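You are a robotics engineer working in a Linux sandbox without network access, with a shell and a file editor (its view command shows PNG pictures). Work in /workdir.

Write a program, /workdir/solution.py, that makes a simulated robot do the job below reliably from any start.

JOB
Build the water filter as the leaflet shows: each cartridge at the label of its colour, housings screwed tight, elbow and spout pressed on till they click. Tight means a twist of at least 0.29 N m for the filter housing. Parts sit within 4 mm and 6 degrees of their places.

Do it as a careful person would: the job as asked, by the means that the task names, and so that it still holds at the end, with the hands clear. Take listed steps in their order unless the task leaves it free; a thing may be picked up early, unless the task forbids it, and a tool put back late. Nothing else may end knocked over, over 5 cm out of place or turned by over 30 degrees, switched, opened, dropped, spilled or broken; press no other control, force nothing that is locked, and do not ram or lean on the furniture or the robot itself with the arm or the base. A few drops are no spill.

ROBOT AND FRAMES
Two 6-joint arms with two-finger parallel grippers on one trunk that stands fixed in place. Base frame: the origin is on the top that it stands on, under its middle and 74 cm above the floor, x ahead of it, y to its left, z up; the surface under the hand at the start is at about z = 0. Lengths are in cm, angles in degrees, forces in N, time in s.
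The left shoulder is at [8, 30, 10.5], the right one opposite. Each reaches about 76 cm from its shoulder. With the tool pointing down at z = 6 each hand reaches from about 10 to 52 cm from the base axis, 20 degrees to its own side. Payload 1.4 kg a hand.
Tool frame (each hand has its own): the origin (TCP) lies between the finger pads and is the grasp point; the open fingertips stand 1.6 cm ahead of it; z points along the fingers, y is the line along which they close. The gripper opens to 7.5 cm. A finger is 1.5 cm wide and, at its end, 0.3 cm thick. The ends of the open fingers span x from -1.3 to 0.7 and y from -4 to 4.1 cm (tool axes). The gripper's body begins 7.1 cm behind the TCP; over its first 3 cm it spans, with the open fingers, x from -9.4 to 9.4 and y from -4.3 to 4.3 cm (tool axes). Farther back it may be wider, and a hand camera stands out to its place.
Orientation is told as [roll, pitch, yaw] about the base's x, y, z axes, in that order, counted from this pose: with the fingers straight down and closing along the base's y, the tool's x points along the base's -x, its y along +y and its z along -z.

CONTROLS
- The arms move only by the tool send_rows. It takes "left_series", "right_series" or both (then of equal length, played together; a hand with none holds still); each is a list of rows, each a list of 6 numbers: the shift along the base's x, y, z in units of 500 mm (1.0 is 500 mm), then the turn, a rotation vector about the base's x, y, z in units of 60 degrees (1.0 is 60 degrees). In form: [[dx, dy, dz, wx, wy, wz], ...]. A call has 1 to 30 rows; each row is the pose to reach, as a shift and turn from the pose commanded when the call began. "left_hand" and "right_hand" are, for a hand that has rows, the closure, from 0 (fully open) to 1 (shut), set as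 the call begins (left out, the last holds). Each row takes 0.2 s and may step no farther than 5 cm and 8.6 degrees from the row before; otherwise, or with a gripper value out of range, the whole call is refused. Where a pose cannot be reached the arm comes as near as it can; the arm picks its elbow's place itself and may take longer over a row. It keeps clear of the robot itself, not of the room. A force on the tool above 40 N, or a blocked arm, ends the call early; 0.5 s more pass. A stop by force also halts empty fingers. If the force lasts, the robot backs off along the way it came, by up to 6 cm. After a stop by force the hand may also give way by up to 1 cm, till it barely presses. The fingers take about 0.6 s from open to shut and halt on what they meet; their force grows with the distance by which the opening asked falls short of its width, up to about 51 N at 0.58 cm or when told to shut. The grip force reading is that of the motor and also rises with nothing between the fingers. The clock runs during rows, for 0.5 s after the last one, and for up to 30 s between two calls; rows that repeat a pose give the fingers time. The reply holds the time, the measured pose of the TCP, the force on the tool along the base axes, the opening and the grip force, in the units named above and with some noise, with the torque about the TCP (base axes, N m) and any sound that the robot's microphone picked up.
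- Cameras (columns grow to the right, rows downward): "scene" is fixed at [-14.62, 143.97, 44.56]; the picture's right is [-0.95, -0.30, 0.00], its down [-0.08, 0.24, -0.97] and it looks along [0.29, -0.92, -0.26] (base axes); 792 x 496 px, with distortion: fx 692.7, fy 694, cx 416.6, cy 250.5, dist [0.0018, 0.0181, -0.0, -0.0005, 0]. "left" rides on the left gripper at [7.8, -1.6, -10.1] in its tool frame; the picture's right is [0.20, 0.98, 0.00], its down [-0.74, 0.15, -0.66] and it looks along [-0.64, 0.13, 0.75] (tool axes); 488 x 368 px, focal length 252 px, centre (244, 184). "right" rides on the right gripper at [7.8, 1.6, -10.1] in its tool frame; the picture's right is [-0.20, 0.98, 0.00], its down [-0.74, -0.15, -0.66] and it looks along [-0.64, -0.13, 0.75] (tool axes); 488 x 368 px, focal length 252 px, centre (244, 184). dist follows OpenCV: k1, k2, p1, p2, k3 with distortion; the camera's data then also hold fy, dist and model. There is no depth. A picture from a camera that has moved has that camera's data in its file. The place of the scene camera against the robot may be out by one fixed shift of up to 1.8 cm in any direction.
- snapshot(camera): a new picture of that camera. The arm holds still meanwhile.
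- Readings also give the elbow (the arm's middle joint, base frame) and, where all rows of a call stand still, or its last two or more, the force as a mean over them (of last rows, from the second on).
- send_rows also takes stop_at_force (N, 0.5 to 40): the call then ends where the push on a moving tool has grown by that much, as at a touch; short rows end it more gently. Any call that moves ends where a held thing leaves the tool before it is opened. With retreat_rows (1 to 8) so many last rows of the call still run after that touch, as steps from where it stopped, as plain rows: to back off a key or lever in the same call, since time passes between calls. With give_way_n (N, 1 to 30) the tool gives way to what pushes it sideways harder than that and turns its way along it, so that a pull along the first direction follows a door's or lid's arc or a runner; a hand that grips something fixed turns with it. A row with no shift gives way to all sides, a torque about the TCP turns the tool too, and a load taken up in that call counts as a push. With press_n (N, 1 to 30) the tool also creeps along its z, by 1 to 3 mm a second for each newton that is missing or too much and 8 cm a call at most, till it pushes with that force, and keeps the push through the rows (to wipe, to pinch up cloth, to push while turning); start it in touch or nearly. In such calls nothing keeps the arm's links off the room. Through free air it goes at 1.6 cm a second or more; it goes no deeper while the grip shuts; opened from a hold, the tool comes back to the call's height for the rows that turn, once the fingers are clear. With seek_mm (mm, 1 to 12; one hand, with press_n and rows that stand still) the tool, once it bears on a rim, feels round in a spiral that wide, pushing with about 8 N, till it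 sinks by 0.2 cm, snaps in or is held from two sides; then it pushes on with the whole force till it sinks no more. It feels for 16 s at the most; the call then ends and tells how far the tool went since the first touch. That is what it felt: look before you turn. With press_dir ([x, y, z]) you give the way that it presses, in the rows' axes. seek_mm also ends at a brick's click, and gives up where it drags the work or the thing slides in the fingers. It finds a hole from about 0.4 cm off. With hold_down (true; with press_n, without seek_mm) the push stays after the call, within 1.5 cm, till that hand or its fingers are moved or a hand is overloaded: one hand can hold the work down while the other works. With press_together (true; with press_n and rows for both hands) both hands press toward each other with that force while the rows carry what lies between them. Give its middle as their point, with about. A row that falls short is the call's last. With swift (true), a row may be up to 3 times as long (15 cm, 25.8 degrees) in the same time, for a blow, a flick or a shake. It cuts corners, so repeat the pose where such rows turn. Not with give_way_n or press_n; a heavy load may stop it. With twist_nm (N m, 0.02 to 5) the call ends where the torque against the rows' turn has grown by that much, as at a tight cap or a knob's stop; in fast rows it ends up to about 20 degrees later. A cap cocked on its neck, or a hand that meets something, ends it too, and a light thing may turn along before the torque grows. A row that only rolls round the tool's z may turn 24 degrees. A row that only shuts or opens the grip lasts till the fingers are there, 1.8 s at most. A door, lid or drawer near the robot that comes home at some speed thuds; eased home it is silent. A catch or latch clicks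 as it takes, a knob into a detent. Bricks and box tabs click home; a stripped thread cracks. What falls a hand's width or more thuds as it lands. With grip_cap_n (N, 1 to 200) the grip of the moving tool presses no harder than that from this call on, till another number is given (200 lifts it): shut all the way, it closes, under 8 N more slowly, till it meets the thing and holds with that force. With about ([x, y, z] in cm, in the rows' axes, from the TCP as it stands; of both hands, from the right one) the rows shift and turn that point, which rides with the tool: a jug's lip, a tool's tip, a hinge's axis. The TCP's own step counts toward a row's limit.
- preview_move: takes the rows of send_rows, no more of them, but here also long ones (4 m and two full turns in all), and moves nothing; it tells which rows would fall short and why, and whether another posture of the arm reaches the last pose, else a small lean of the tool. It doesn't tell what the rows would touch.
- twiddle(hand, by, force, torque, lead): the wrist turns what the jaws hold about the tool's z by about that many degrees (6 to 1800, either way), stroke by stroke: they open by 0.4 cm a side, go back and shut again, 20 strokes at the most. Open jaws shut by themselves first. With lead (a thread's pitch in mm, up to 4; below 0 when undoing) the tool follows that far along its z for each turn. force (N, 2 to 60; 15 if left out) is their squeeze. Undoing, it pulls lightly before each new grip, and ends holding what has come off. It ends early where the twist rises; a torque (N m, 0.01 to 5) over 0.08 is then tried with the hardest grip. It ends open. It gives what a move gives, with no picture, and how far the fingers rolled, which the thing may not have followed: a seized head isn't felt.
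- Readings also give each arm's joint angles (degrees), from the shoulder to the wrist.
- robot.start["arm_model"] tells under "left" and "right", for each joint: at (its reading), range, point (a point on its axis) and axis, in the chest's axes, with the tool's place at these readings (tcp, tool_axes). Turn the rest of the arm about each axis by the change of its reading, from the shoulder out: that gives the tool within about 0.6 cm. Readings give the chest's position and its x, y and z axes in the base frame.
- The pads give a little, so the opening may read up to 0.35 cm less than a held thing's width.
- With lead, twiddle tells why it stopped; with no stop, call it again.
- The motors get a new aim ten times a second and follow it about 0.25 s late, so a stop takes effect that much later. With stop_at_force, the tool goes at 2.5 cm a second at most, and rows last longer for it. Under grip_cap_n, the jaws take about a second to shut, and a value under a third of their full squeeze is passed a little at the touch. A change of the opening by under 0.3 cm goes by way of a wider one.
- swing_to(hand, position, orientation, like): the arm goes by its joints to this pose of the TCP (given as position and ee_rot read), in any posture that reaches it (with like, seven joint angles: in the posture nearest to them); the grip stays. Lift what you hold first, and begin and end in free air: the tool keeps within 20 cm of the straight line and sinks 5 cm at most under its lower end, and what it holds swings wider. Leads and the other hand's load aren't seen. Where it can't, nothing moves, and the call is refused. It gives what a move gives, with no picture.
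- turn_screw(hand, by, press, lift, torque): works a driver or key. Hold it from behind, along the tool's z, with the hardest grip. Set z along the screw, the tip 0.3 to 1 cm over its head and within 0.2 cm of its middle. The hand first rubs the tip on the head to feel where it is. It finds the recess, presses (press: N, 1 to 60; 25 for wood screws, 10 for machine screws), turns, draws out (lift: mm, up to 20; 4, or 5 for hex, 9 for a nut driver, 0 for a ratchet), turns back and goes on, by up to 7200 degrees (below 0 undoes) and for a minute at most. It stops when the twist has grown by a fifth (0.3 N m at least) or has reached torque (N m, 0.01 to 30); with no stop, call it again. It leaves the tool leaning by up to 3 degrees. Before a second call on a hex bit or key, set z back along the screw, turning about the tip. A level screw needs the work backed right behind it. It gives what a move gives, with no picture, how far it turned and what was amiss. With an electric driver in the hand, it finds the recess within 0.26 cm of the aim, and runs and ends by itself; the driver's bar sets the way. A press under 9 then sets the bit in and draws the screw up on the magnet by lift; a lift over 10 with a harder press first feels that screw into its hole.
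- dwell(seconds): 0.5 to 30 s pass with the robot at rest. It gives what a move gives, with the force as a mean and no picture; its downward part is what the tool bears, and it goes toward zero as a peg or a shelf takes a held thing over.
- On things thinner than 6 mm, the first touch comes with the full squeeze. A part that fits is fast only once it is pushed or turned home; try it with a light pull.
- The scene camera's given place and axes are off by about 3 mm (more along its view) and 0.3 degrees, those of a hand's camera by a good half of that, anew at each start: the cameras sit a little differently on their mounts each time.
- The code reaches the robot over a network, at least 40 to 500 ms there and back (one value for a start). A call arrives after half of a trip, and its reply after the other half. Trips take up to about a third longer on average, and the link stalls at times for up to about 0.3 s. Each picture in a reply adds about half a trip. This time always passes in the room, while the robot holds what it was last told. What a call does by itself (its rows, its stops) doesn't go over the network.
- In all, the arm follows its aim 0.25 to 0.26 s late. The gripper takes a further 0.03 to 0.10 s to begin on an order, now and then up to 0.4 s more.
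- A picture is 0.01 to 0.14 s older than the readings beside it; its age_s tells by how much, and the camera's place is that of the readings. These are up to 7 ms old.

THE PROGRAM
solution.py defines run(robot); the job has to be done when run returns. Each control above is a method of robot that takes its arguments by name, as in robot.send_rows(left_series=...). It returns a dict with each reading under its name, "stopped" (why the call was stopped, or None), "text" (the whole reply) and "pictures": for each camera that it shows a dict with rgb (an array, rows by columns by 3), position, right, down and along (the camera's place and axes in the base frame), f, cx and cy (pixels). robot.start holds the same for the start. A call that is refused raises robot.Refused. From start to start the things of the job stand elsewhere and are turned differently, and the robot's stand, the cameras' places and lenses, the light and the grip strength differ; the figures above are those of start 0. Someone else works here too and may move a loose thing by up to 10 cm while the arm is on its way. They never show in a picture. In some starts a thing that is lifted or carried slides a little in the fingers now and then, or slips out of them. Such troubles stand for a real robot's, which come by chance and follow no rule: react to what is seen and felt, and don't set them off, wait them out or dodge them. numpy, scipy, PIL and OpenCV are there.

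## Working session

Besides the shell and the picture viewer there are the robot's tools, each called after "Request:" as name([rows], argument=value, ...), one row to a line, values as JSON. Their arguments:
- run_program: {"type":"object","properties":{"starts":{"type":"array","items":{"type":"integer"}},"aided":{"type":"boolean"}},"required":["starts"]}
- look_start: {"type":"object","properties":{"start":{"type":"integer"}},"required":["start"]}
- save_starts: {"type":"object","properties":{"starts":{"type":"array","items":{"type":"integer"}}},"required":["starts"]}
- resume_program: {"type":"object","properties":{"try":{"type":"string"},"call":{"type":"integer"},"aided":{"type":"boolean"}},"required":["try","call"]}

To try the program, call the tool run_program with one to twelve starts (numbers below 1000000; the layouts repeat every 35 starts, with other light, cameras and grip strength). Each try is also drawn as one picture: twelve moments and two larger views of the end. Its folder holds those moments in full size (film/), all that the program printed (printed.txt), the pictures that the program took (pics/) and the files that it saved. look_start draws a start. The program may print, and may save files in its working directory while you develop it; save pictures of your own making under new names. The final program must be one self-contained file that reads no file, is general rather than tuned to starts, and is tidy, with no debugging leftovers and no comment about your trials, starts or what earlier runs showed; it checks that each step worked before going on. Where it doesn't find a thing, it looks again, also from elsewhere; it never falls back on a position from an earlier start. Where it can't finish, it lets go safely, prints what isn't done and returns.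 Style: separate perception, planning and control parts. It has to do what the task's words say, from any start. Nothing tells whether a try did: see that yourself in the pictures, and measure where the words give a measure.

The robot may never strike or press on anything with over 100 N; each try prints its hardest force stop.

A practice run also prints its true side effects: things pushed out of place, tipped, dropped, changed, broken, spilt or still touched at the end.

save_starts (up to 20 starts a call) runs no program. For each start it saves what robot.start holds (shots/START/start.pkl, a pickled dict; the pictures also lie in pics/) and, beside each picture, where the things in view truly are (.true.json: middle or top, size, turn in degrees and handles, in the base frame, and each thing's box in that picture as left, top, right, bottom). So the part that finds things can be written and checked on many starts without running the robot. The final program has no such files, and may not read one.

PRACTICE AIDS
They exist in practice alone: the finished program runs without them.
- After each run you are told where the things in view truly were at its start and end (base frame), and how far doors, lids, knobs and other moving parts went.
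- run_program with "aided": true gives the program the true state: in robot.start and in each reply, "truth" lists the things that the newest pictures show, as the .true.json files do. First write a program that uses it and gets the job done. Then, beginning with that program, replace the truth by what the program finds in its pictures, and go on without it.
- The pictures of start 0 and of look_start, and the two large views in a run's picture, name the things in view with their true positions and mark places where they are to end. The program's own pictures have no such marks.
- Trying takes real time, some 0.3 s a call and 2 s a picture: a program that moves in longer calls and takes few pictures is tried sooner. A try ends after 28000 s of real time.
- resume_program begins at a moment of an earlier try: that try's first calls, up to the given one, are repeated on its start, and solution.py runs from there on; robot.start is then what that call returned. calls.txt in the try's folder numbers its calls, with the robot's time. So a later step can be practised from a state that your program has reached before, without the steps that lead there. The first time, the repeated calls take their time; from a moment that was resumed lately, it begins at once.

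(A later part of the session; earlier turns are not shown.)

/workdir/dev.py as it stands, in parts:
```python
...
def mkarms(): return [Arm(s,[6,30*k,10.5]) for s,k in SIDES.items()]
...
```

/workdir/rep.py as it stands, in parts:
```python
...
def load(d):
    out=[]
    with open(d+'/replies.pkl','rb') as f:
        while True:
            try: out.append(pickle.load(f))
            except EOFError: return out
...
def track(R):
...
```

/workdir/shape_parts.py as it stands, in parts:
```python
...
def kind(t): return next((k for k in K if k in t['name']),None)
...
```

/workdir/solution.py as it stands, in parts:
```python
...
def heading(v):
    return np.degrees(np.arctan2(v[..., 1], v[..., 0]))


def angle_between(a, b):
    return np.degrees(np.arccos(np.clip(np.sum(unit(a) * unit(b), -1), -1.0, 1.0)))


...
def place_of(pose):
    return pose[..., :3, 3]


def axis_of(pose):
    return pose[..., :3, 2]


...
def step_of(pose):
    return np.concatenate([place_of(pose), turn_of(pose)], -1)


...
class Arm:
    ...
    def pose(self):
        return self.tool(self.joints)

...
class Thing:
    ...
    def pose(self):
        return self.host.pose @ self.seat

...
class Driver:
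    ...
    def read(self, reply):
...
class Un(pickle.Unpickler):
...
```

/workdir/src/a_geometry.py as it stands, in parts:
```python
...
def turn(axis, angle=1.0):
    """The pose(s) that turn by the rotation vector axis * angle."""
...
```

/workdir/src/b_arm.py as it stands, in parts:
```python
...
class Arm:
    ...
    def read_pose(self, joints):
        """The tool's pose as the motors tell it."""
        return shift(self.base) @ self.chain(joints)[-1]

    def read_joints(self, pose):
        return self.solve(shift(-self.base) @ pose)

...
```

Request:
run_program(starts=[3,6,9,12], aided=true)

```text
start 3: the program ran to its end; ended at 517 s after 361 calls; force stops 0; side effects: purifier housing1 is still touched; picture: runs/012_start3/film.png
truly, at the start (base frame, cm): filter manifold middle [27.6, 11.4, 4.1], turned -89.0 degrees; housing seal middle [25.5, 34.5, 1.7], turned -90.0 degrees; cartridge washer middle [45.0, 18.5, 1.6], turned -90.0 degrees; cream filter cartridge middle [31.7, 44.1, 4.7], turned 122.0 degrees; centring cap middle [11.4, -1.6, 0.9], turned 115.0 degrees; housing seal middle [35.0, 34.5, 1.7], turned -90.0 degrees; cartridge washer middle [45.0, 11.0, 1.6], turned -90.0 degrees; black filter cartridge middle [43.5, 50.4, 4.7], turned 71.0 degrees; centring cap middle [43.5, -26.8, 1.6], turned -179.0 degrees; housing seal middle [44.5, 34.5, 1.7], turned -90.0 degrees; orange filter cartridge middle [13.8, 41.1, 4.0], turned 31.0 degrees; centring cap middle [37.3, -12.4, 1.6], turned 162.0 degrees; filter housing middle [22.6, -23.5, 6.4], turned -32.0 degrees; filter housing middle [36.6, -23.0, 6.4], turned -80.0 degrees; filter housing middle [59.1, -15.9, 5.7], turned 26.0 degrees; inlet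 elbow middle [50.2, 23.8, 2.4], turned -95.0 degrees
truly, at the end (base frame, cm): filter manifold middle [27.6, 11.4, 4.1], turned -89.0 degrees; housing seal middle [27.8, 2.9, 4.2], turned -136.0 degrees; cream filter cartridge middle [27.4, 19.8, 10.1], turned 66.0 degrees; centring cap middle [27.3, 19.9, 14.3], turned 152.0 degrees; housing seal middle [27.4, 19.8, 4.2], turned -119.0 degrees; black filter cartridge middle [27.5, 11.4, 10.2], turned -2.0 degrees; centring cap middle [27.7, 3.0, 14.4], turned -51.0 degrees; housing seal middle [27.6, 11.4, 4.2], turned -125.0 degrees; orange filter cartridge middle [27.8, 3.0, 10.2], turned -119.0 degrees; centring cap middle [27.5, 11.4, 14.4], turned 144.0 degrees; filter housing middle [22.6, -23.5, 6.4], turned -32.0 degrees; filter housing middle [36.7, -23.8, 10.6], turned -80.0 degrees; filter housing middle [59.1, -15.9, 5.7], turned 26.0 degrees; inlet elbow middle [50.2, 23.8, 2.4], turned -95.0 degrees; swan-neck spout middle [41.8, -4.1, 7.1], turned 121.0 degrees; grey drying board middle [35.5, 11.0, 0.7], turned -90.0 degrees
Trying again: the manifold isn't where it was.
Trying again: the left arm has met something.
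Trying again: the left arm has met something.
Trying again: a move was refused: row 1 steps farther than a row can; 
Trying again: a move was refused: row 1 steps farther than a row can; 
Trying again: a move was refused: row 1 steps farther than a row can; 
Trying again: a move was refused: row 1 steps farther than a row can; 
Trying again: a move was refused: row 1 steps farther than a row can; 
Trying again: a move was refused: row 1 steps farther than a row can; 
Trying again: a move was refused: row 1 steps farther than a row can; 
Trying again: a move was refused: row 1 steps farther than a row can; 
Trying again: a move was refused: row 1 steps farther than a row can; 
Trying again: a move was refused: row 1 steps farther than a row can; 
Trying again: a move was refused: row 1 steps farther than a row can; 
Trying again: a move was refused: row 1 steps farther than a row can; 
Trying again: a move was refused: row 1 steps farther than a row can; 
Trying again: a move was refused: row 1 steps farther than a row can; 
Trying again: a move was refused: row 1 steps farther than a row can; 
Trying again: a move was refused: row 1 steps farther than a row can; 
Trying again: a move was refused: row 1 steps farther than a row can; 
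Trying again: a move was refused: row 1 steps farther than a row can; 
Trying again: a move was refused: row 1 steps farther than a row can; 
Trying again: a move was refused: row 1 steps farther than a row can; 
Trying again: a move was refused: row 1 steps farther than a row can; 
Trying again: a move was refused: row 1 steps farther than a row can; 
Trying again: a move was refused: row 1 steps farther than a row can; 
Giving up a move was refused: row 1 steps farther than a row can; nothing moved
While getting clear: a move was refused: row 1 steps farther than a ro
While getting clear: a move was refused: row 1 steps farther than a ro
While getting clear: a move was refused: row 1 steps farther than a ro
Not done: housing at station 1, housing at station 2, housing at stati

start 6: the program ran to its end; ended at 228 s after 151 calls; force stops 1, the hardest at 40 N; side effects: none; picture: runs/012_start6/film.png
truly, at the start (base frame, cm): filter manifold middle [35.4, 10.3, 4.1], turned -88.0 degrees; housing seal middle [25.5, 34.5, 1.7], turned -90.0 degrees; cartridge washer middle [45.0, 18.5, 1.6], turned -90.0 degrees; cream filter cartridge middle [32.3, 48.3, 4.7], turned -170.0 degrees; centring cap middle [11.7, 13.6, 0.9], turned 0.0 degrees; housing seal middle [35.0, 34.5, 1.7], turned -90.0 degrees; cartridge washer middle [45.0, 11.0, 1.6], turned -90.0 degrees; centring cap middle [23.6, -1.6, 1.6], turned 176.0 degrees; housing seal middle [44.5, 34.5, 1.7], turned -90.0 degrees; cartridge washer middle [45.0, 3.5, 1.6], turned -90.0 degrees; orange filter cartridge middle [23.5, 50.4, 4.7], turned 52.0 degrees; centring cap middle [25.5, -16.6, 1.6], turned -166.0 degrees; filter housing middle [6.8, -12.0, 5.7], turned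 137.0 degrees; filter housing middle [34.6, -25.1, 6.4], turned 39.0 degrees; filter housing middle [46.3, -12.2, 6.4], turned 100.0 degrees; inlet elbow middle [47.9, 25.7, 2.4], turned -176.0 degrees
truly, at the end (base frame, cm): filter manifold middle [35.4, 10.3, 4.1], turned -88.0 degrees; housing seal middle [35.1, 18.7, 4.2], turned -129.0 degrees; cream filter cartridge middle [32.3, 48.3, 4.7], turned -170.0 degrees; centring cap middle [11.7, 13.6, 0.9], turned 0.0 degrees; housing seal middle [35.8, 1.9, 4.2], turned 164.0 degrees; cartridge washer middle [45.0, 11.0, 1.6], turned -90.0 degrees; black filter cartridge middle [56.5, 46.0, 1.9], turned -91.0 degrees; centring cap middle [23.6, -1.6, 1.6], turned 176.0 degrees; housing seal middle [35.5, 10.3, 4.2], turned -136.0 degrees; cartridge washer middle [45.0, 3.5, 1.6], turned -90.0 degrees; orange filter cartridge middle [23.5, 50.4, 4.7], turned 52.0 degrees; centring cap middle [25.5, -16.6, 1.6], turned -166.0 degrees; filter housing middle [6.8, -12.0, 5.7], turned 137.0 degrees; filter housing middle [34.6, -25.1, 6.4], turned 39.0 degrees; filter housing middle [46.3, -12.2, 6.4], turned 100.0 degrees; inlet elbow middle [47.9, 25.7, 2.4], turned -176.0 degrees
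Trying again: the left arm has met something.
Trying again: the left arm has met something.
Trying again: a move was refused: row 1 steps farther than a row can; 
Trying again: a move was refused: row 1 steps farther than a row can; 
Trying again: the left arm has met something.
Trying again: the left arm has met something.
Trying again: the left arm has met something.
Trying again: the left arm has met something.
Trying again: a move was refused: row 1 steps farther than a row can; 
Trying again: a move was refused: row 1 steps farther than a row can; 
Trying again: the left arm has met something.
Trying again: the left arm has met something.
Trying again: a move was refused: row 1 steps farther than a row can; 
Trying again: the left arm has met something.
Trying again: the left arm has met something.
Trying again: a move was refused: row 1 steps farther than a row can; 
Trying again: a move was refused: row 1 steps farther than a row can; 
Trying again: a move was refused: row 1 steps farther than a row can; 
Trying again: a move was refused: row 1 steps farther than a row can; 
Trying again: a move was refused: row 1 steps farther than a row can; 
Trying again: a move was refused: row 1 steps farther than a row can; 
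Trying again: a move was refused: row 1 steps farther than a row can; 
Trying again: a move was refused: row 1 steps farther than a row can; 
Trying again: a move was refused: row 1 steps farther than a row can; 
Trying again: a move was refused: row 1 steps farther than a row can; 
Trying again: a move was refused: row 1 steps farther than a row can; 
Giving up a move was refused: row 1 steps farther than a row can; nothing moved
While getting clear: a move was refused: row 1 steps farther than a ro
While getting clear: a move was refused: row 1 steps farther than a ro
Not done: washer at station 1, washer at station 2, washer at station

start 9: the program ran to its end; ended at 1878 s after 954 calls; force stops 0; side effects: none; picture: runs/012_start9/film.png
truly, at the start (base frame, cm): filter manifold middle [33.5, 6.0, 4.1], turned -90.0 degrees; cartridge washer middle [45.0, 13.5, 1.6], turned -90.0 degrees; cream filter cartridge middle [31.2, 40.2, 4.7], turned 118.0 degrees; centring cap middle [20.9, 5.9, 1.6], turned 26.0 degrees; housing seal middle [35.0, 29.5, 1.7], turned -90.0 degrees; cartridge washer middle [45.0, 6.0, 1.6], turned -90.0 degrees; black filter cartridge middle [39.3, 40.2, 4.7], turned 36.0 degrees; centring cap middle [39.1, -23.7, 1.6], turned 2.0 degrees; housing seal middle [44.5, 29.5, 1.7], turned -90.0 degrees; cartridge washer middle [45.0, -1.5, 1.6], turned -90.0 degrees; orange filter cartridge middle [34.7, 50.8, 4.0], turned -138.0 degrees; centring cap middle [49.1, -19.7, 1.6], turned 42.0 degrees; filter housing middle [24.4, -26.5, 6.4], turned 78.0 degrees; filter housing middle [38.1, -32.1, 6.4], turned -178.0 degrees; filter housing middle [47.8, -30.6, 6.4], turned 51.0 degrees; inlet elbow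 middle [49.9, 18.1, 2.4], turned 12.0 degrees
truly, at the end (base frame, cm): filter manifold middle [33.5, 6.0, 4.1], turned -90.0 degrees; housing seal middle [33.5, -2.3, 4.2], turned -74.0 degrees; cream filter cartridge middle [33.4, 14.4, 10.1], turned 64.0 degrees; centring cap middle [33.4, 14.4, 14.3], turned 57.0 degrees; housing seal middle [33.5, 6.0, 4.2], turned -137.0 degrees; black filter cartridge middle [33.4, 6.0, 10.2], turned -26.0 degrees; centring cap middle [33.5, -2.4, 14.4], turned -5.0 degrees; housing seal middle [33.6, 14.4, 4.2], turned -113.0 degrees; orange filter cartridge middle [33.5, -2.4, 10.2], turned 142.0 degrees; centring cap middle [33.4, 6.0, 14.4], turned 94.0 degrees; filter housing middle [23.9, -27.2, 6.4], turned 81.0 degrees; filter housing middle [37.7, -31.7, 6.4], turned -178.0 degrees; filter housing middle [57.5, -34.1, 2.8], turned 56.0 degrees; inlet elbow middle [49.9, 18.1, 2.4], turned 12.0 degrees; swan-neck spout middle [55.1, -2.9, 5.6], turned 178.0 degrees; grey drying board middle [35.5, 6.0, 0.7], turned -90.0 degrees
Trying again: the left arm has met something.
Trying again: the manifold isn't where it was.
Trying again: the manifold isn't where it was.
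Trying again: the manifold isn't where it was.
Trying again: the manifold isn't where it was.
Trying again: the manifold isn't where it was.
Trying again: the manifold isn't where it was.
Trying again: the manifold isn't where it was.
Trying again: the manifold isn't where it was.
Trying again: the manifold isn't where it was.
Trying again: the manifold isn't where it was.
Trying again: the manifold isn't where it was.
Trying again: the manifold isn't where it was.
Trying again: the manifold isn't where it was.
Trying again: the manifold isn't where it was.
Trying again: the manifold isn't where it was.
Trying again: the manifold isn't where it was.
Trying again: the manifold isn't where it was.
Trying again: the manifold isn't where it was.
Trying again: the manifold isn't where it was.
Trying again: the manifold isn't where it was.
Trying again: the manifold isn't where it was.
Trying again: the manifold isn't where it was.
Trying again: the manifold isn't where it was.
Trying again: the manifold isn't where it was.
Trying again: the manifold isn't where it was.
Giving up the manifold isn't where it was
Not done: housing at station 1, housing at station 2, housing at stati

start 12: the program ran to its end; ended at 1212 s after 520 calls; force stops 0; side effects: none; picture: runs/012_start12/film.png
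truly, at the start (base frame, cm): filter manifold middle [33.5, -14.0, 4.1], turned -90.0 degrees; housing seal middle [25.5, 9.5, 1.7], turned -90.0 degrees; cartridge washer middle [45.0, -6.5, 1.6], turned -90.0 degrees; cream filter cartridge middle [40.9, 26.3, 4.7], turned 86.0 degrees; centring cap middle [24.3, -30.3, 1.6], turned 176.0 degrees; housing seal middle [35.0, 9.5, 1.7], turned -90.0 degrees; cartridge washer middle [45.0, -14.0, 1.6], turned -90.0 degrees; black filter cartridge middle [50.8, 20.4, 4.7], turned -18.0 degrees; centring cap middle [18.2, -12.0, 1.3], turned -82.0 degrees; housing seal middle [44.5, 9.5, 1.7], turned -90.0 degrees; cartridge washer middle [45.0, -21.5, 1.6], turned -90.0 degrees; orange filter cartridge middle [32.8, 24.8, 4.7], turned 56.0 degrees; centring cap middle [10.4, -45.5, 0.9], turned -12.0 degrees; filter housing middle [25.7, -53.5, 6.4], turned 20.0 degrees; filter housing middle [30.3, -43.5, 6.4], turned 175.0 degrees; filter housing middle [48.1, -49.0, 6.4], turned 43.0 degrees
truly, at the end (base frame, cm): filter manifold middle [33.5, -14.0, 4.1], turned -90.0 degrees; housing seal middle [33.5, -5.6, 4.2], turned -40.0 degrees; cartridge washer middle [45.0, -6.5, 1.6], turned -90.0 degrees; cream filter cartridge middle [40.9, 26.3, 4.7], turned 86.0 degrees; centring cap middle [24.3, -30.3, 1.6], turned 176.0 degrees; housing seal middle [33.4, -14.0, 4.2], turned -94.0 degrees; cartridge washer middle [45.0, -14.0, 1.6], turned -90.0 degrees; black filter cartridge middle [50.8, 20.4, 4.7], turned -18.0 degrees; centring cap middle [18.2, -12.0, 1.3], turned -82.0 degrees; housing seal middle [33.8, -13.9, 5.4], turned -113.0 degrees; cartridge washer middle [45.0, -21.5, 1.6], turned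 -90.0 degrees; orange filter cartridge middle [32.8, 24.8, 4.7], turned 56.0 degrees; centring cap middle [10.4, -45.5, 0.9], turned -12.0 degrees; filter housing middle [25.7, -53.5, 6.4], turned 20.0 degrees; filter housing middle [30.3, -43.5, 6.4], turned 175.0 degrees; filter housing middle [48.1, -49.0, 6.4], turned 43.0 degrees
Trying again: the right arm was stopped in row 5 (right hand): the hel
Trying again: the seal has slipped out.
Trying again: the housing doesn't stand on its thread.
Trying again: the housing doesn't stand on its thread.
Trying again: the housing doesn't stand on its thread.
Trying again: the housing doesn't stand on its thread.
Trying again: the left arm was stopped in row 5 (left hand): the held 
Trying again: the seal has slipped out.
Trying again: the housing doesn't stand on its thread.
Trying again: no way is found to mount the seal.
Trying again: no way is found to mount the seal.
Trying again: no way is found to mount the seal.
Trying again: no way is found to mount the seal.
Trying again: no way is found to mount the seal.
Trying again: no way is found to mount the seal.
Trying again: no way is found to mount the seal.
Trying again: no way is found to mount the seal.
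Trying again: no way is found to mount the seal.
Trying again: no way is found to mount the seal.
Trying again: no way is found to mount the seal.
Trying again: no way is found to mount the seal.
Trying again: no way is found to mount the seal.
Trying again: no way is found to mount the seal.
Trying again: no way is found to mount the seal.
Trying again: no way is found to mount the seal.
Trying again: no way is found to mount the seal.
Giving up no way is found to mount the seal
Not done: seal at station 2, washer at station 1, washer at station 2,
```

```bash
cd /workdir; grep -n -m3 -B7 "PRINT" runs/012_start3/log.txt | cut -c1-230; echo; grep -n -m2 -B6 "PRINT" runs/012_start6/log.txt | cut -c1-260
```

```text
534-#329 t499 send l n6  [35.94, -24.02, 13.28] F [-2.7, 3.9, -1.1] T [-0.06, -0.06, -0.02] w 5.48 59.6 
535-#330 snap left
536-   fit housing sup 0.70 n 84 moved [-0.02  0.12  0.15] turn 1.1 tilt 1.6 at [ 35.54 -22.94   8.06] err [-0.86 -0.24 -0.24] ttilt 2 tyaw -80.0 [2.5, 14.1]
537-#331 t504 send l n21  [27.59, 19.31, 26.97] F [1.9, 0.0, 3.3] T [0.03, 0.04, -0.03] w 5.48 60.2 
538-#332 snap left
539-   fit housing sup 0.66 n 81 moved [0.06 0.07 0.26] turn 3.5 tilt 2.5 at [26.22 19.83 22.95] err [-1.08 -0.07  0.35] ttilt 2 tyaw -39.0 [16.8, 28.5]
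540-   fit manifold sup 0.00 n 0 moved [0. 0. 0.] turn 0.0 tilt 0.2 at [26.72 11.27  4.15] err [-0.88 -0.13  0.05] ttilt 0 tyaw -89.0 [0.7, 7.5]
541:PRINT Trying again: the manifold isn't where it was.
542-#333 t508 send l n15  [35.2, -0.94, 52.88] F [-0.3, 0.3, -0.5] T [0.05, 0.01, 0.03] w 5.48 60.4 
543-#334 t511 send l n14  [36.66, -25.65, 21.92] F [-1.1, 3.3, -4.2] T [-0.02, 0.01, 0.0] w 5.48 60.2 
544:PRINT Trying again: the left arm has met something.
545-#335 t513 send l n5  [36.28, -24.94, 15.63] F [-2.2, 1.6, -1.1] T [-0.05, 0.03, -0.04] w 5.48 60.0 
546:PRINT Trying again: the left arm has met something.

154-   fit manifold sup 0.92 n 129 moved [-0.05  0.03 -0.07] turn 0.2 tilt 0.4 at [34.23 10.33  3.98] err [-1.17  0.03 -0.12] ttilt 0 tyaw -88.0 [0.7, 7.5]
155-   fit seal sup 0.65 n 63 moved [ 0.03 -0.03  0.17] turn 2.4 tilt 2.2 at [34.63  1.92  4.18] err [-1.17  0.02 -0.02] ttilt 0 tyaw 164.0 [3.9, 4.4]
156-   SITS seal True [ 0.03  0.03  0.17  0.23 -2.4   0.  ]
157-=== ADVANCE washer 3 call 108 cpu 18
158-MOVE washer left tilt -0 cost 0.5 [44.03 11.    1.64] -> [33.88 18.72  5.6 ] station 1
159-#109 t191 send l n16 {'left_hand': 0.41333333333333333} [49.03, 7.64, 11.93] F [6.1, -3.0, -0.3] T [-0.38, -0.67, -0.04] w 4.4 0.0 
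160:PRINT Trying again: the left arm has met something.
161-#110 t192 send l n3 {'left_hand': 0.41333333333333333} [48.83, 7.78, 11.75] F [4.4, -2.1, -1.4] T [-0.36, -0.64, -0.02] w 4.4 0.0 
162-#111 t194 send l n6  [54.4, 4.93, 15.69] F [-13.8, 7.1, -11.1] T [-0.77, -1.5, -0.03] w 4.4 0.0 
163:PRINT Trying again: the left arm has met something.
```

```bash
cd /workdir && grep -n -m4 -B6 "PRINT" runs/012_start12/log.txt | cut -c1-260; echo; grep -n -m2 -B5 "PRINT" runs/012_start9/log.txt | cut -c1-260
```

```text
107-#79 t147 send r n4 {'stop_at_force': 15} [33.85, -14.12, 6.55] F [-1.1, -0.1, 0.3] T [-0.02, -0.01, -0.02] w 5.65 7.8 
108-#80 t148 send r n2 {'stop_at_force': 15} [33.84, -14.08, 6.39] F [0.4, 1.1, 3.5] T [-0.01, 0.04, -0.03] w 5.65 7.6 
109-#81 t149 send r n2 {'stop_at_force': 15} [33.8, -14.14, 6.09] F [0.4, 0.0, 3.3] T [0.01, 0.08, -0.02] w 5.65 8.3 
110-#82 t150 send r n3 {'stop_at_force': 15} [33.76, -14.14, 5.88] F [-0.2, 0.0, 4.6] T [-0.04, 0.06, -0.02] w 5.61 7.3 
111-  SLIDE seal False [ 0.02 -0.07  0.86]
112-#83 t152 send r n5  [33.84, -14.12, 8.7] F [-2.5, -1.2, -0.2] T [-0.02, -0.02, -0.03] w 5.4 0.1 stopped in row 5 (right hand): the held thing left the tool; the commanded pose is now the measured one
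113:PRINT Trying again: the right arm was stopped in row 5 (right hand): the held thing left the tool; the commanded pose is now the measured one.
114-#84 t156 send r n16  [35.46, 9.42, 5.6] F [0.3, -0.1, 2.5] T [-0.03, 0.07, 0.0] w 0.0 39.5 
115:PRINT Trying again: the seal has slipped out.
--
126-   SITS seal True [ 0.21  0.01  0.31  0.62 -3.03  0.  ]
127-#94 t180 send l n16  [15.5, 30.18, 23.63] F [0.7, -1.0, 2.9] T [-0.01, 0.0, 0.07] w 0.26 0.0 
128-#95 t183 send r n10 {'right_hand': 0.06666666666666665} [32.61, -14.76, 17.74] F [-1.8, -1.6, -1.8] T [-0.04, 0.04, -0.01] w 6.96 0.0 
129-#96 snap right
130-   fit manifold sup 0.79 n 215 moved [-0.05  0.09 -0.03] turn 0.3 tilt 0.0 at [ 34.03 -14.09   4.12] err [ 0.53 -0.09  0.02] ttilt 0 tyaw -90.0 [0.7, 7.5]
131-   fit seal sup 0.42 n 41 moved [0.15 0.14 0.36] turn 2.5 tilt 2.6 at [ 34.2  -13.94   4.54] err [ 0.7  -0.04 -0.56] ttilt 20 tyaw -93.0 [3.7, 6.6]
132:PRINT Trying again: the housing doesn't stand on its thread.
--
139-#102 snap right
140-   SITS seal True [-0.06  0.16  0.29 -2.59 -0.26  0.  ]
141-#103 t200 send r n10 {'right_hand': 0.06666666666666665} [32.54, -14.71, 17.63] F [-4.1, -1.9, -2.8] T [0.01, 0.04, 0.09] w 6.95 0.0 
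142-#104 snap right
143-   fit manifold sup 0.78 n 206 moved [-0.01  0.07 -0.05] turn 0.2 tilt 0.1 at [ 34.11 -14.07   4.1 ] err [ 0.61 -0.07 -0.  ] ttilt 0 tyaw -90.0 [0.7, 7.5]
144-   fit seal sup 0.41 n 39 moved [0.19 0.2  0.3 ] turn 2.4 tilt 2.4 at [ 34.33 -13.86   4.46] err [ 0.83  0.04 -0.64] ttilt 20 tyaw -93.0 [3.7, 6.6]
145:PRINT Trying again: the housing doesn't stand on its thread.

197-   fit washer sup 0.99 n 37 moved [-0.11 -0.08 -0.01] turn 0.0 tilt 0.0 at [44.4   5.94  1.63] err [-0.6  -0.06  0.03] ttilt 0 tyaw -90.0 [1.4, 1.9]
198-#131 t242 send l n9  [44.22, 5.7, 7.82] F [2.4, -1.5, 1.2] T [0.01, 0.07, -0.02] w 4.39 0.1 
199-#132 snap left
200-   fit washer sup 0.96 n 36 moved [-0.09 -0.03 -0.02] turn 0.1 tilt 0.1 at [44.36  5.95  1.62] err [-0.64 -0.05  0.02] ttilt 0 tyaw -90.0 [1.4, 1.9]
201-#133 t244 send l n5  [46.35, 4.9, 6.15] F [5.6, -0.7, 7.3] T [-0.67, -0.24, 0.11] w 4.37 0.0 
202:PRINT Trying again: the left arm has met something.
--
565-   fit housing sup 0.69 n 81 moved [ 0.14  0.11 -0.02] turn 2.0 tilt 2.7 at [ 23.97 -26.53   8.14] err [-0.33 -0.33 -0.36] ttilt 1 tyaw 79.0 [2.7, 14.3]
566-#346 t583 send l n22  [32.72, 14.43, 28.15] F [1.1, -2.4, 3.3] T [0.05, 0.03, -0.04] w 5.54 50.4 
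567-#347 snap left
568-   fit housing sup 0.61 n 73 moved [-0.   -0.09 -0.38] turn 4.0 tilt 5.1 at [33.45 14.26 22.65] err [ 0.45 -0.24 -0.55] ttilt 0 tyaw 157.0 [17.4, 28.9]
569-   fit manifold sup 0.00 n 0 moved [0. 0. 0.] turn 0.0 tilt 0.3 at [33.18  5.92  4.17] err [-0.32 -0.08  0.07] ttilt 0 tyaw -90.0 [0.7, 7.5]
570:PRINT Trying again: the manifold isn't where it was.
```

```bash
cd /workdir && cat > st.py <<'E'
import sys,os,pickle
os.chdir('/tmp'); sys.path.insert(0,'/workdir')
src=open('/workdir/solution.py').read()
exec(src); os.chdir('/workdir'); TAP=None
from rep import load
import glob
def state(d,n=None):
    fs=sorted(glob.glob(f'runs/{d}/state_*.pkl'),key=lambda f:int(f.split('_')[-1][:-4]))
    f=fs[0] if n is None else [f for f in fs if int(f.split('_')[-1][:-4])<=n][-1]
    return Un(open(f,'rb')).load()
print=_print
if __name__=='__main__':
    B=state(sys.argv[1],int(sys.argv[2]) if len(sys.argv)>2 else None); W=B.world
    print('board',place_of(W.board.pose),'easel',step_of(W.easel.seat))
    for t in W.things: print(t.kind.name,t.middle,f'yaw {heading(t.pose[:,0]):.0f} tilt {angle_between(axis_of(t.pose),Z):.0f}',end='; ')
    print()
E
python st.py 012_start6; python st.py 012_start9; ls runs/012_start6/film runs/012_start9/ov | head -60; cat rep.py mont.py
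```

```text
board [34.41 10.99 -0.01] easel [19.08 -0.83  0.26 -0.1   0.43  0.55]
manifold [34.38 10.33  5.72] yaw -88 tilt 0; black cartridge [55.33 46.1   1.93] yaw 167 tilt 90; orange cartridge [22.5  50.48  4.69] yaw -0 tilt 0; cap [ 24.51 -16.64   1.63] yaw -0 tilt 0; cap [10.62 13.55  0.91] yaw 0 tilt 0; cap [22.62 -1.59  1.63] yaw -0 tilt 0; washer [43.99  3.53  1.64] yaw 0 tilt 0; washer [43.92 18.56  1.64] yaw -0 tilt 0; washer [43.94 11.05  1.64] yaw -0 tilt 0; seal [43.32 34.6   1.67] yaw -0 tilt 0; seal [33.91 34.58  1.67] yaw 0 tilt 0; seal [24.47 34.58  1.68] yaw 0 tilt 0; housing [ 33.7  -25.16   6.38] yaw 0 tilt 0; housing [  5.64 -11.95   5.71] yaw -0 tilt 0; housing [ 45.34 -12.18   6.4 ] yaw -0 tilt 0; cream cartridge [31.3  48.39  4.7 ] yaw 0 tilt 0; elbow [46.38 25.85  2.41] yaw -177 tilt 0; spout [48.37 -3.49  7.06] yaw -94 tilt 0; 
board [34.79  6.08 -0.01] easel [19.25 -3.16  0.33 -0.29  0.48 -1.22]
manifold [32.9   6.08  5.75] yaw -90 tilt 0; housing [ 37.65 -32.04   6.39] yaw -0 tilt 0; housing [ 47.39 -30.56   6.4 ] yaw -0 tilt 0; cream cartridge [30.55 40.32  4.71] yaw 0 tilt 0; black cartridge [38.73 40.33  4.68] yaw 0 tilt 0; orange cartridge [34.03 50.92  4.  ] yaw -0 tilt 1; cap [ 38.5  -23.6    1.61] yaw -0 tilt 0; cap [ 48.58 -19.58   1.6 ] yaw 0 tilt 0; cap [20.29  5.97  1.62] yaw 0 tilt 0; washer [44.38 13.66  1.64] yaw -0 tilt 0; washer [44.37  6.12  1.64] yaw 0 tilt 0; washer [44.35 -1.37  1.64] yaw -0 tilt 0; seal [34.38 29.57  1.67] yaw 0 tilt 0; seal [24.88 29.56  1.69] yaw 0 tilt 0; seal [43.87 29.54  1.66] yaw -0 tilt 0; elbow [49.87 18.4   2.4 ] yaw 10 tilt 0; housing [ 23.81 -26.41   6.4 ] yaw 0 tilt 0; spout [ 71.91 -52.76   6.36] yaw -151 tilt 0; 
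runs/012_start6/film:
00_0s.png
01_12s.png
02_28s.png
03_45s.png
04_65s.png
05_89s.png
06_107s.png
07_122s.png
08_148s.png
09_178s.png
10_202s.png
11_228s.png

runs/012_start9/ov:
0040.jpg
0042.jpg
0049.jpg
0051.jpg
0053.jpg
0055.jpg
0062.jpg
0064.jpg
0066.jpg
0071.jpg
0073.jpg
0075.jpg
0077.jpg
0083.jpg
0085.jpg
0087.jpg
0092.jpg
0094.jpg
0097.jpg
0100.jpg
0106.jpg
0108.jpg
0110.jpg
0116.jpg
0118.jpg
0120.jpg
0122.jpg
0128.jpg
0130.jpg
0132.jpg
0137.jpg
0139.jpg
0145.jpg
0147.jpg
0149.jpg
0151.jpg
0157.jpg
0160.jpg
0162.jpg
0170.jpg
0172.jpg
0174.jpg
0176.jpg
0180.jpg
0182.jpg
from dev import *
def load(d):
    out=[]
    with open(d+'/replies.pkl','rb') as f:
        while True:
            try: out.append(pickle.load(f))
            except EOFError: return out
def rpose(r,s):
    P=shift(r[s+'_position']); P[:3,:3]=Rotation.from_euler('xyz',r[s+'_ee_rot'],degrees=True).as_matrix(); return P@DOWN
def track(R):
    A={a.side:a for a in mkarms()}; cmd={s:rpose(R[0][2],s) for s in A}; o=[]
    for i,(n,k,r) in enumerate(R):
        if n!='send_rows' or isinstance(r,str): continue
        for s in A:
            if s+'_series' in k:
                row=np.array(k[s+'_series'][-1]); c=turn(row[3:]*60)@cmd[s]; c[:3,3]=cmd[s][:3,3]+row[:3]*50; cmd[s]=c
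                o.append((i,s,len(k[s+'_series']),A[s].read_joints(c),A[s].read_joints(rpose(r,s)),k,r))
        if r['stopped']: cmd={s:rpose(r,s) for s in A}
    return o
if __name__=='__main__':
    for d in sys.argv[2:]:
        last={}
        for i,s,n,c,q,k,r in track(load(d)):
            if s in last and i>=int(sys.argv[1]): print(i,s[0],n,'dcmd',c-last[s][0],'dq',q-last[s][1],'lag',c-q)
            last[s]=c,q
import sys
from PIL import Image
def mont(files,out,cols=2,scale=1.0,flip=False):
    ims=[Image.open(f).convert('RGB') if isinstance(f,str) else Image.fromarray(f) for f in files]
    if flip: ims=[i.rotate(180) for i in ims]
    ims=[i.resize((int(i.width*scale),int(i.height*scale)),Image.LANCZOS) for i in ims]
    w=max(i.width for i in ims);h=max(i.height for i in ims)
    W=Image.new('RGB',(w*cols,h*((len(ims)+cols-1)//cols)))
    for k,i in enumerate(ims): W.paste(i,((k%cols)*w,(k//cols)*h))
    W.save(out)
if __name__=='__main__':
    mont(sys.argv[5:],sys.argv[1],int(sys.argv[2]),float(sys.argv[3]),int(sys.argv[4]))
```

View /workdir/runs/012_start6/film.png

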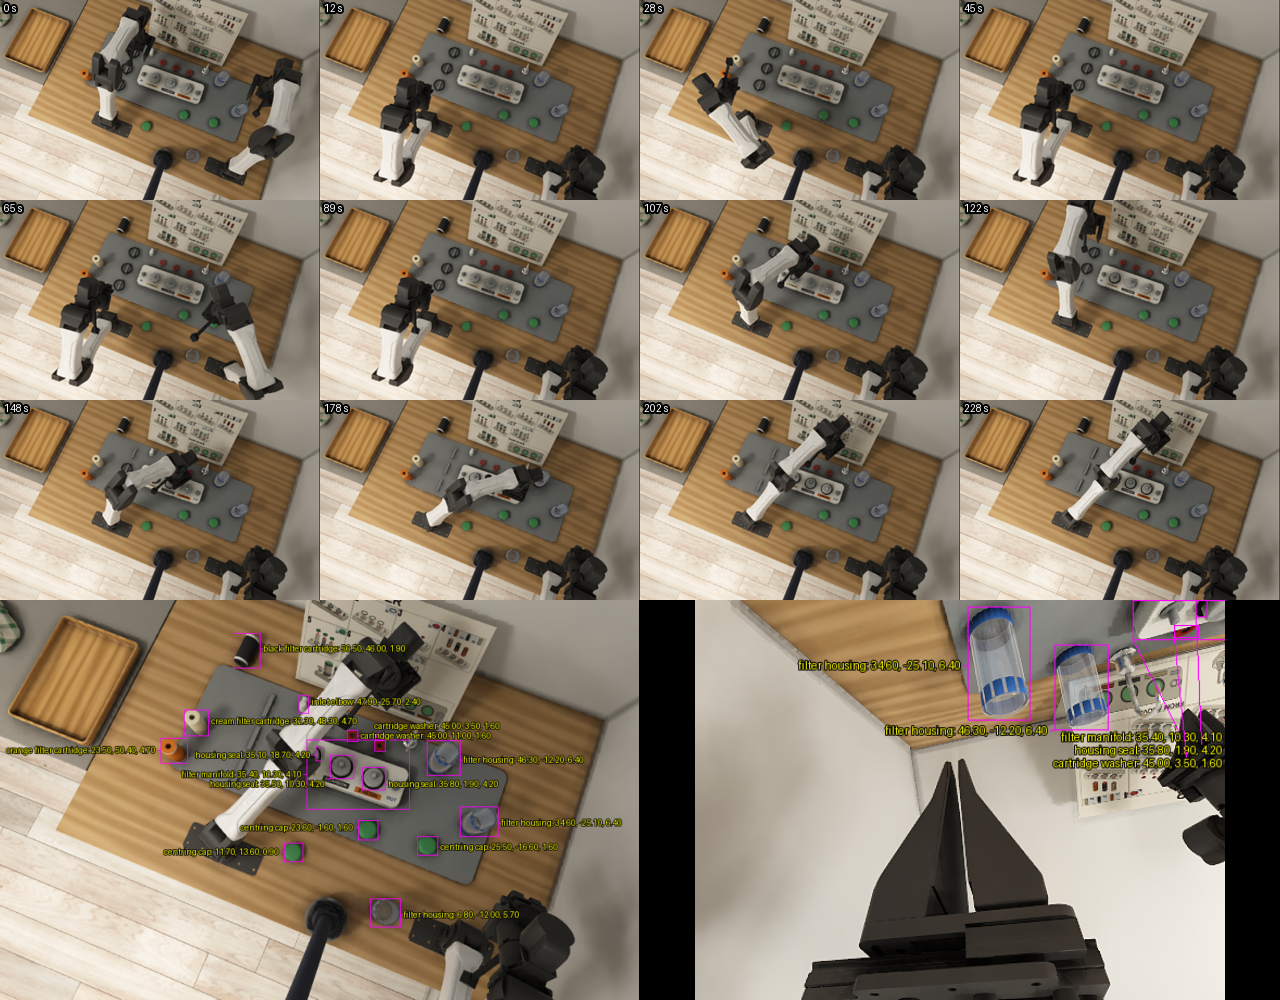

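```bash
cd /workdir && cat > tr.py <<'E'
from rep import *
for a in sys.argv[1:]:
    d,i0,i1=a.split(':')
    for i,s,n,c,q,k,r in track(load('runs/'+d)):
        if int(i0)<=i<=int(i1): print(i,s[0],n,'cmd',c.round(1),'q',q.round(1),r[s+'_joint angles'],[l[:150] for l in r['text'].split('\n') if not l.startswith(('time','left_','right_','chest'))])
E
python tr.py 012_start6:105:112 012_start9:129:135 012_start3:331:336
```

```text
105 l 3 cmd [-49.   34.9  73.1  65.8  -1.3  42.2] q [-49.3  34.7  72.9  66.   -0.9  41.9] [49.3, 34.8, 0.0, 72.7, 66.1, 89.1, -41.9] ["left joints allow a turn about the tool's z of: [70.0, -170.0]"]
106 l 3 cmd [-49.   34.9  73.1  65.8  -1.3  42.2] q [-49.   34.8  72.8  66.1  -1.2  42. ] [49.0, 34.8, 0.0, 72.8, 66.1, 88.8, -42.0] ["left joints allow a turn about the tool's z of: [70.0, -170.0]"]
107 l 5 cmd [-48.7  35.5  60.3  78.1  -1.4  42.4] q [-48.8  35.   60.5  78.   -1.3  42.2] [48.8, 35.0, 0.0, 60.6, 77.9, 88.7, -42.2] ["left joints allow a turn about the tool's z of: [70.0, -170.0]"]
109 l 16 cmd [-27.8  47.4  36.9  86.3   0.7   3.7] q [-28.   48.8  35.8  78.5   0.4   3.9] [27.9, 48.9, 0.0, 35.6, 78.6, 90.4, -3.9] ["left joints allow a turn about the tool's z of: [110.0, -120.0]"]
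110 l 3 cmd [-27.8  47.4  36.9  86.3   0.7   3.7] q [-27.9  48.8  36.1  78.8   0.5   3.9] [27.9, 48.7, 0.0, 36.4, 78.6, 90.4, -3.9] ["left joints allow a turn about the tool's z of: [110.0, -120.0]"]
111 l 6 cmd [-27.8  52.9 -57.3  87.5   0.8   3.6] q [-27.9  52.7 -57.3  71.7   0.6   3.8] [27.9, 52.5, 0.0, 23.6, 71.3, 90.6, -3.8] ["left joints allow a turn about the tool's z of: [110.0, -120.0]"]
129 l 11 cmd [-32.1  40.2  42.1  84.6  -1.    0.9] q [-31.9  40.6  42.8  84.3  -0.9   0.8] [31.9, 40.6, 0.0, 42.8, 84.4, 89.1, -0.8] ["left joints allow a turn about the tool's z of: [120.0, -120.0]"]
131 l 9 cmd [-32.3  39.9  60.9  66.3  -0.8   0.3] q [-32.2  39.9  60.4  66.5  -0.8   0.5] [32.2, 39.9, 0.0, 60.5, 66.5, 89.2, -0.5] ["left joints allow a turn about the tool's z of: [120.0, -120.0]"]
133 l 5 cmd [-32.3  41.6  66.2  59.3  -0.9   0.2] q [-31.6  40.   64.6  57.2  -0.8  -0.1] [31.6, 40.0, 0.0, 64.5, 57.3, 89.3, 0.1] ["left joints allow a turn about the tool's z of: [120.0, -120.0]"]
134 l 3 cmd [-32.3  41.6  66.2  59.3  -0.9   0.2] q [-31.6  40.1  64.4  57.3  -0.8  -0.1] [31.6, 40.0, 0.0, 64.5, 57.3, 89.3, 0.1] ["left joints allow a turn about the tool's z of: [120.0, -120.0]"]
135 l 5 cmd [-31.6  36.6  57.8  66.7  -0.8  -0.1] q [-31.5  37.6  57.9  66.7  -0.7  -0.2] [31.5, 37.5, 0.0, 58.1, 66.6, 89.3, 0.2] ["left joints allow a turn about the tool's z of: [120.0, -120.0]"]
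331 l 21 cmd [-32.5 -29.3 100.5  64.2  13.3 -15.7] q [-32.3 -29.4 100.7  64.4  12.6 -15.2] [32.3, -29.3, 0.0, 100.7, 64.4, 102.6, 15.2] ["left joints allow a turn about the tool's z of: [150.0, -110.0]"]
333 l 15 cmd [-48.6  18.4 -57.3  59.6   7.1 -10.9] q [-48.3  17.8 -57.3  60.5   7.  -11. ] [48.2, 17.7, 0.0, 16.8, 60.4, 97.0, 11.0] ["left joints allow a turn about the tool's z of: [0.0, -100.0]"]
334 l 14 cmd [-61.5  52.4 -57.3  45.2   3.   -7.7] q [-61.4  52.   24.9  44.5   3.   -7.9] [61.4, 52.3, 0.0, 24.2, 44.9, 92.9, 7.9] ["left joints allow a turn about the tool's z of: [120.0, -110.0]"]
335 l 5 cmd [-61.4  58.6 -57.3  51.9   3.4  -7.7] q [-61.5  61.9 -57.3  55.6   3.3  -7.8] [61.5, 60.1, 0.0, 17.6, 53.6, 93.4, 7.9] ["left joints allow a turn about the tool's z of: [0.0, -110.0]"]
```

```bash
cd /workdir && python tr.py 012_start6:1:9 | cut -c1-110; cat > /tmp/q.py <<'E'
from st import *
for s in (3,6,9,12):
    B=state(f'012_start{s}',9999)
    for a in B.arms: print(s,a.side[0],a.errors[6:15],B.driver.droop[a])
R=load('runs/012_start6'); print(R[0][2]['arm_model']['left']['range'],R[0][2]['left_joint angles'],R[0][2]['left_ee_rot'],R[0][2]['left_ft_torque'])
E
PYTHONPATH=. python /tmp/q.py; grep -m8 "send" runs/012_start6/log.txt | cut -c1-150
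```

```text
2 l 16 cmd [  0.5 -55.4 110.4  83.7   0.    0.5] q [  3.3 -55.1 109.8  84.6  -1.5   2.4] [-3.6, -55.1, 0.0, 10
3 l 3 cmd [  0.5 -55.4 110.4  83.7   0.    0.5] q [  5.5 -55.3 110.1  84.4  -3.5   4.3] [-4.5, -55.4, 0.0, 110
4 r 16 cmd [  0.1 -55.4 110.4  83.7  -0.5   0. ] q [  3.1 -55.1 110.1  84.   -2.6   2.5] [3.0, -55.2, 0.0, 110
5 r 3 cmd [  0.1 -55.4 110.4  83.7  -0.5   0. ] q [  2.7 -55.2 110.1  84.   -2.2   2.1] [3.1, -55.2, 0.0, 110.
8 l 18 cmd [ 13.2 -44.5 120.6  83.2  21.3 108.6] q [ 12.7 -44.9 120.4  83.2  21.4 107.7] [-12.7, -44.8, 0.0, 1
#2 t4 send l n16  [15.21, 30.27, 23.56] F [0.0, 0.7, 2.3] T [0.0, 0.06, 0.08] w 7.51 0.0 
#3 t6 send l n3 {'left_hand': 0.96} [15.25, 30.19, 23.52] F [0.2, 0.5, 1.6] T [-0.01, 0.04, -0.04] w 0.21 0.1 
#4 t10 send r n16  [15.41, -30.06, 23.57] F [0.6, 1.7, 2.3] T [0.01, 0.02, -0.06] w 7.51 0.1 
#5 t12 send r n3 {'right_hand': 0.96} [15.41, -30.03, 23.56] F [-0.3, -0.1, 1.5] T [0.01, 0.03, 0.04] w 0.39 0.0 
#8 t16 send l n18 {'left_hand': 0.96} [18.06, 42.92, 21.72] F [-0.9, -0.2, 0.8] T [-0.07, -0.05, 0.02] w 0.21 0.1 
#10 t19 send l n7 {'left_hand': 0.96} [25.64, 54.06, 24.48] F [-2.4, -2.4, -2.2] T [0.03, 0.01, 0.02] w 0.21 0.1 
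#12 t23 send l n19 {'left_hand': 0.96} [17.43, 42.42, 21.78] F [-0.3, -0.6, -0.3] T [0.02, 0.04, 0.03] w 0.21 0.0 
#13 t28 send l n19 {'left_hand': 0.96} [19.76, 40.33, 21.63] F [-2.4, 1.8, 1.5] T [0.14, 0.1, -0.32] w 0.21 0.0 Traceback (most recent call last):
  File "/tmp/q.py", line 1, in <module>
    from st import *
  File "/workdir/st.py", line 4, in <module>
    exec(src); os.chdir('/workdir'); TAP=None
    ~~~~^^^^^
  File "<string>", line 6, in <module>
ModuleNotFoundError: No module named 'cv2'
```

```bash
cd /workdir && cp /tmp/q.py q.py; sed -i "s/print(R\[0\]\[2\]\['arm_model'\]\['left'\]\['range'\]/print(R[0][2]['arm_model']['left']['range']/" q.py; python q.py; python mont.py v/a.png 2 1 0 runs/012_start6/film/10_202s.png runs/012_start6/film/11_228s.png
```

```text
3 l [ 0.26  0.08 -0.3   2.56 -2.51  4.55  0.1   0.16 -0.28] [ 2.07  0.1   0.19 -0.37 -1.49  1.75]
3 r [-0.23 -0.5  -0.15  2.47  0.17 -0.85  0.12  0.06  0.14] [-0.01  0.09 -0.51  0.25  0.01  0.05]
6 l [ 0.14 -0.39  0.58  5.18 -0.47 -1.01  0.11  0.04 -0.05] [-0.08  1.54 -0.94 -0.22 -0.03  0.1 ]
6 r [-0.15 -0.2  -0.52  1.07  1.12  2.22  0.15  0.01 -0.37] [ 0.92  0.3  -0.02 -0.24 -0.35  0.55]
9 l [ 0.04 -0.46  0.21  2.53  0.    0.86  0.07  0.03 -0.26] [-0.01  0.08 -0.78  0.1  -0.06  0.  ]
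9 r [-0.6  -0.17 -0.8  -0.49  1.59  4.31  0.05  0.18 -0.18] [ 0.73 -0.05 -0.26  0.23 -0.29  0.44]
12 l [ 0.06 -0.27 -0.62 -1.59  0.01  0.41  0.1   0.07 -0.97] [-2.5   0.06 -0.19  0.37  1.41 -2.03]
12 r [-0.1  -0.56 -1.16 -0.76  0.26 -2.51  0.1   0.22 -0.09] [-1.24  0.12  0.01  0.33  0.79 -1.16]
[[-148.0, 173.0], [-88.0, 118.0], [0.0, 0.0], [2.0, 175.0], [-88.0, 88.0], [2.0, 178.0], [-118.0, 118.0]] [0.4, 25.2, 0.0, 78.5, 77.0, 89.6, 0.5] [-0.4, 0.7, 0.0] [-0.02, 0.0, -0.01]
```

View /workdir/v/a.png

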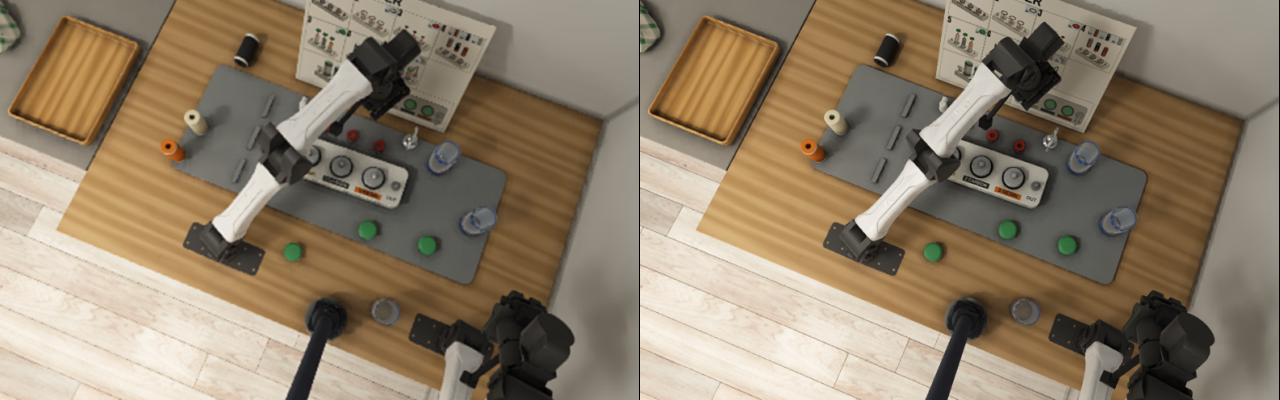

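```bash
cd /workdir && cat > q.py <<'E'
from rep import *
R=load('runs/012_start6'); T={t[0]:t for t in track(R)}; A=mkarms()[0]
c0=A.read_pose(T[107][3])
for row in R[109][1]['left_series']:
    row=np.array(row); c=turn(row[3:]*60)@c0; c[:3,3]=c0[:3,3]+row[:3]*50; print(place_of(c),A.read_joints(c).round(1))
print(R[109][2]['text'][:420])
for i,t in T.items():
    if t[1]=='left' and abs(t[3][3]-t[4][3])>1 and i<109: print(i,t[3],t[4])
E
python q.py
```

```text
[35.44  0.39 12.11] [-48.6  36.   57.4  80.4  -1.5  42.4]
[35.52  0.31 13.57] [-48.6  36.9  52.4  84.1  -1.5  42.4]
[36.74 -1.05 15.42] [-48.6  38.8  45.   85.3  -1.5  42.4]
[38.15 -2.65 17.03] [-48.6  41.1  37.5  85.3  -1.5  42.4]
[39.44 -4.1  18.4 ] [-48.6  43.9  30.1  85.3  -1.5  42.4]
[40.64 -3.38 18.27] [-46.9  45.1  28.2  85.3  -1.   38.8]
[41.61 -1.85 17.26] [-44.6  45.7  29.2  85.3  -0.7  34.5]
[42.59 -0.42 16.57] [-42.2  46.3  29.6  85.3  -0.5  30.3]
[43.51  0.99 15.92] [-39.9  46.9  29.9  85.3  -0.3  26.1]
[44.39  2.42 15.28] [-37.6  47.4  30.2  85.3  -0.1  21.8]
[45.21  3.85 14.66] [-35.3  48.   30.5  85.3   0.1  17.6]
[45.99  5.29 14.05] [-33.1  48.6  30.8  85.3   0.3  13.4]
[46.73  6.73 13.45] [-30.8  49.2  31.1  85.3   0.5   9.1]
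[47.42  8.19 12.85] [-28.5  49.8  31.4  85.3   0.6   4.9]
[46.67  9.12 12.79] [-27.8  48.2  34.4  85.9   0.7   3.7]
[45.86  9.54 12.39] [-27.8  47.4  36.9  86.3   0.7   3.7]
time: 190.8
left_position: [49.03, 7.64, 11.93]
left_ee_rot: [1.6, -16.9, -32.0]
left_ft_force: [6.1, -3.0, -0.3]
left_ft_torque: [-0.38, -0.67, -0.04]
left_width: 4.4
left_gripper_force: 0.0
left_joint angles: [27.9, 48.9, 0.0, 35.6, 78.6, 90.4, -3.9]
left_elbow: [25.42, 19.63, 27.83]
right_position: [15.3, -30.1, 23.82]
right_ee_rot: [-0.7, -41.4, 0.7]
right_ft_force: [0.6, -0.9, -0.2]
right_ft_torque: [0.0, 0.01, 
62 [ 7.12 31.06 57.02 85.84  0.87 -2.16] [ 7.13 31.2  57.62 82.2   0.82 -2.04]
```

```bash
cd /workdir && cat > q.py <<'E'
from rep import *
for s in (3,6,9):
    R=load(f'runs/012_start{s}')
    for i,sd,n,c,q,k,r in track(R):
        if (c[3]>81 and s==6 and sd=='left' or abs(c[3]-q[3])>1.5) and i<(111 if s==6 else 330): print(s,i,sd[0],c.round(1),q.round(1),r[sd+'_ft_force'],r[sd+'_ft_torque'],r[sd+'_width'])
E
python q.py
```

```text
6 2 l [  0.5 -55.4 110.4  83.7   0.    0.5] [  3.3 -55.1 109.8  84.6  -1.5   2.4] [0.0, 0.7, 2.3] [0.0, 0.06, 0.08] 7.51
6 3 l [  0.5 -55.4 110.4  83.7   0.    0.5] [  5.5 -55.3 110.1  84.4  -3.5   4.3] [0.2, 0.5, 1.6] [-0.01, 0.04, -0.04] 0.21
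6 8 l [ 13.2 -44.5 120.6  83.2  21.3 108.6] [ 12.7 -44.9 120.4  83.2  21.4 107.7] [-0.9, -0.2, 0.8] [-0.07, -0.05, 0.02] 0.21
6 10 l [ 43.4  -4.6  84.4  84.4  -0.3 110.5] [ 43.2  -5.2  84.8  84.2  -0.  110.2] [-2.4, -2.4, -2.2] [0.03, 0.01, 0.02] 0.21
6 12 l [ 57.3 -25.4 102.6  84.2 -10.3   0.4] [ 57.  -25.2 102.2  84.6  -9.9   0.5] [-0.3, -0.6, -0.3] [0.02, 0.04, 0.03] 0.21
6 13 l [  71.5  -45.3  120.3   83.8  -20.3 -110.1] [  71.1  -45.6  120.3   84.   -20.2 -107.2] [-2.4, 1.8, 1.5] [0.14, 0.1, -0.32] 0.21
6 15 l [  15.3  -44.1  119.4   83.8  -19.8 -112.2] [  15.1  -44.3  120.    83.1  -19.2 -113.5] [0.0, -1.6, -3.1] [0.02, -0.03, 0.05] 0.21
6 17 l [  29.9   15.4   61.2   85.1  -20.8 -108.9] [  30.1   15.1   61.3   84.5  -20.8 -108.7] [-3.3, -3.4, -5.0] [0.05, -0.06, 0.02] 0.21
6 19 l [-12.9  -5.5  85.5  84.2   0.2   0.3] [-12.7  -4.9  84.9  84.6   0.   -0.1] [3.3, 0.5, 1.5] [-0.01, 0.05, 0.0] 0.21
6 21 l [-68.8  -5.5  85.6  84.    0.1 -55.2] [-68.6  -5.4  85.4  84.1  -0.  -55. ] [2.1, -0.9, 1.8] [-0.01, -0.02, -0.08] 0.21
6 23 l [  0.5 -55.4 110.5  84.   -0.1   0.6] [ -0.  -55.1 110.1  84.6   0.    0.6] [-0.3, 2.2, 3.0] [0.0, 0.06, -0.05] 0.21
6 62 l [ 7.1 31.1 57.  85.8  0.9 -2.2] [ 7.1 31.2 57.6 82.2  0.8 -2. ] [-6.2, -0.8, -5.7] [0.09, -0.41, -0.02] 7.36
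6 109 l [-27.8  47.4  36.9  86.3   0.7   3.7] [-28.   48.8  35.8  78.5   0.4   3.9] [6.1, -3.0, -0.3] [-0.38, -0.67, -0.04] 4.4
6 110 l [-27.8  47.4  36.9  86.3   0.7   3.7] [-27.9  48.8  36.1  78.8   0.5   3.9] [4.4, -2.1, -1.4] [-0.36, -0.64, -0.02] 4.4
9 133 l [-32.3  41.6  66.2  59.3  -0.9   0.2] [-31.6  40.   64.6  57.2  -0.8  -0.1] [5.6, -0.7, 7.3] [-0.67, -0.24, 0.11] 4.37
9 134 l [-32.3  41.6  66.2  59.3  -0.9   0.2] [-31.6  40.1  64.4  57.3  -0.8  -0.1] [5.1, -0.7, 6.7] [-0.58, -0.23, 0.1] 4.38
```

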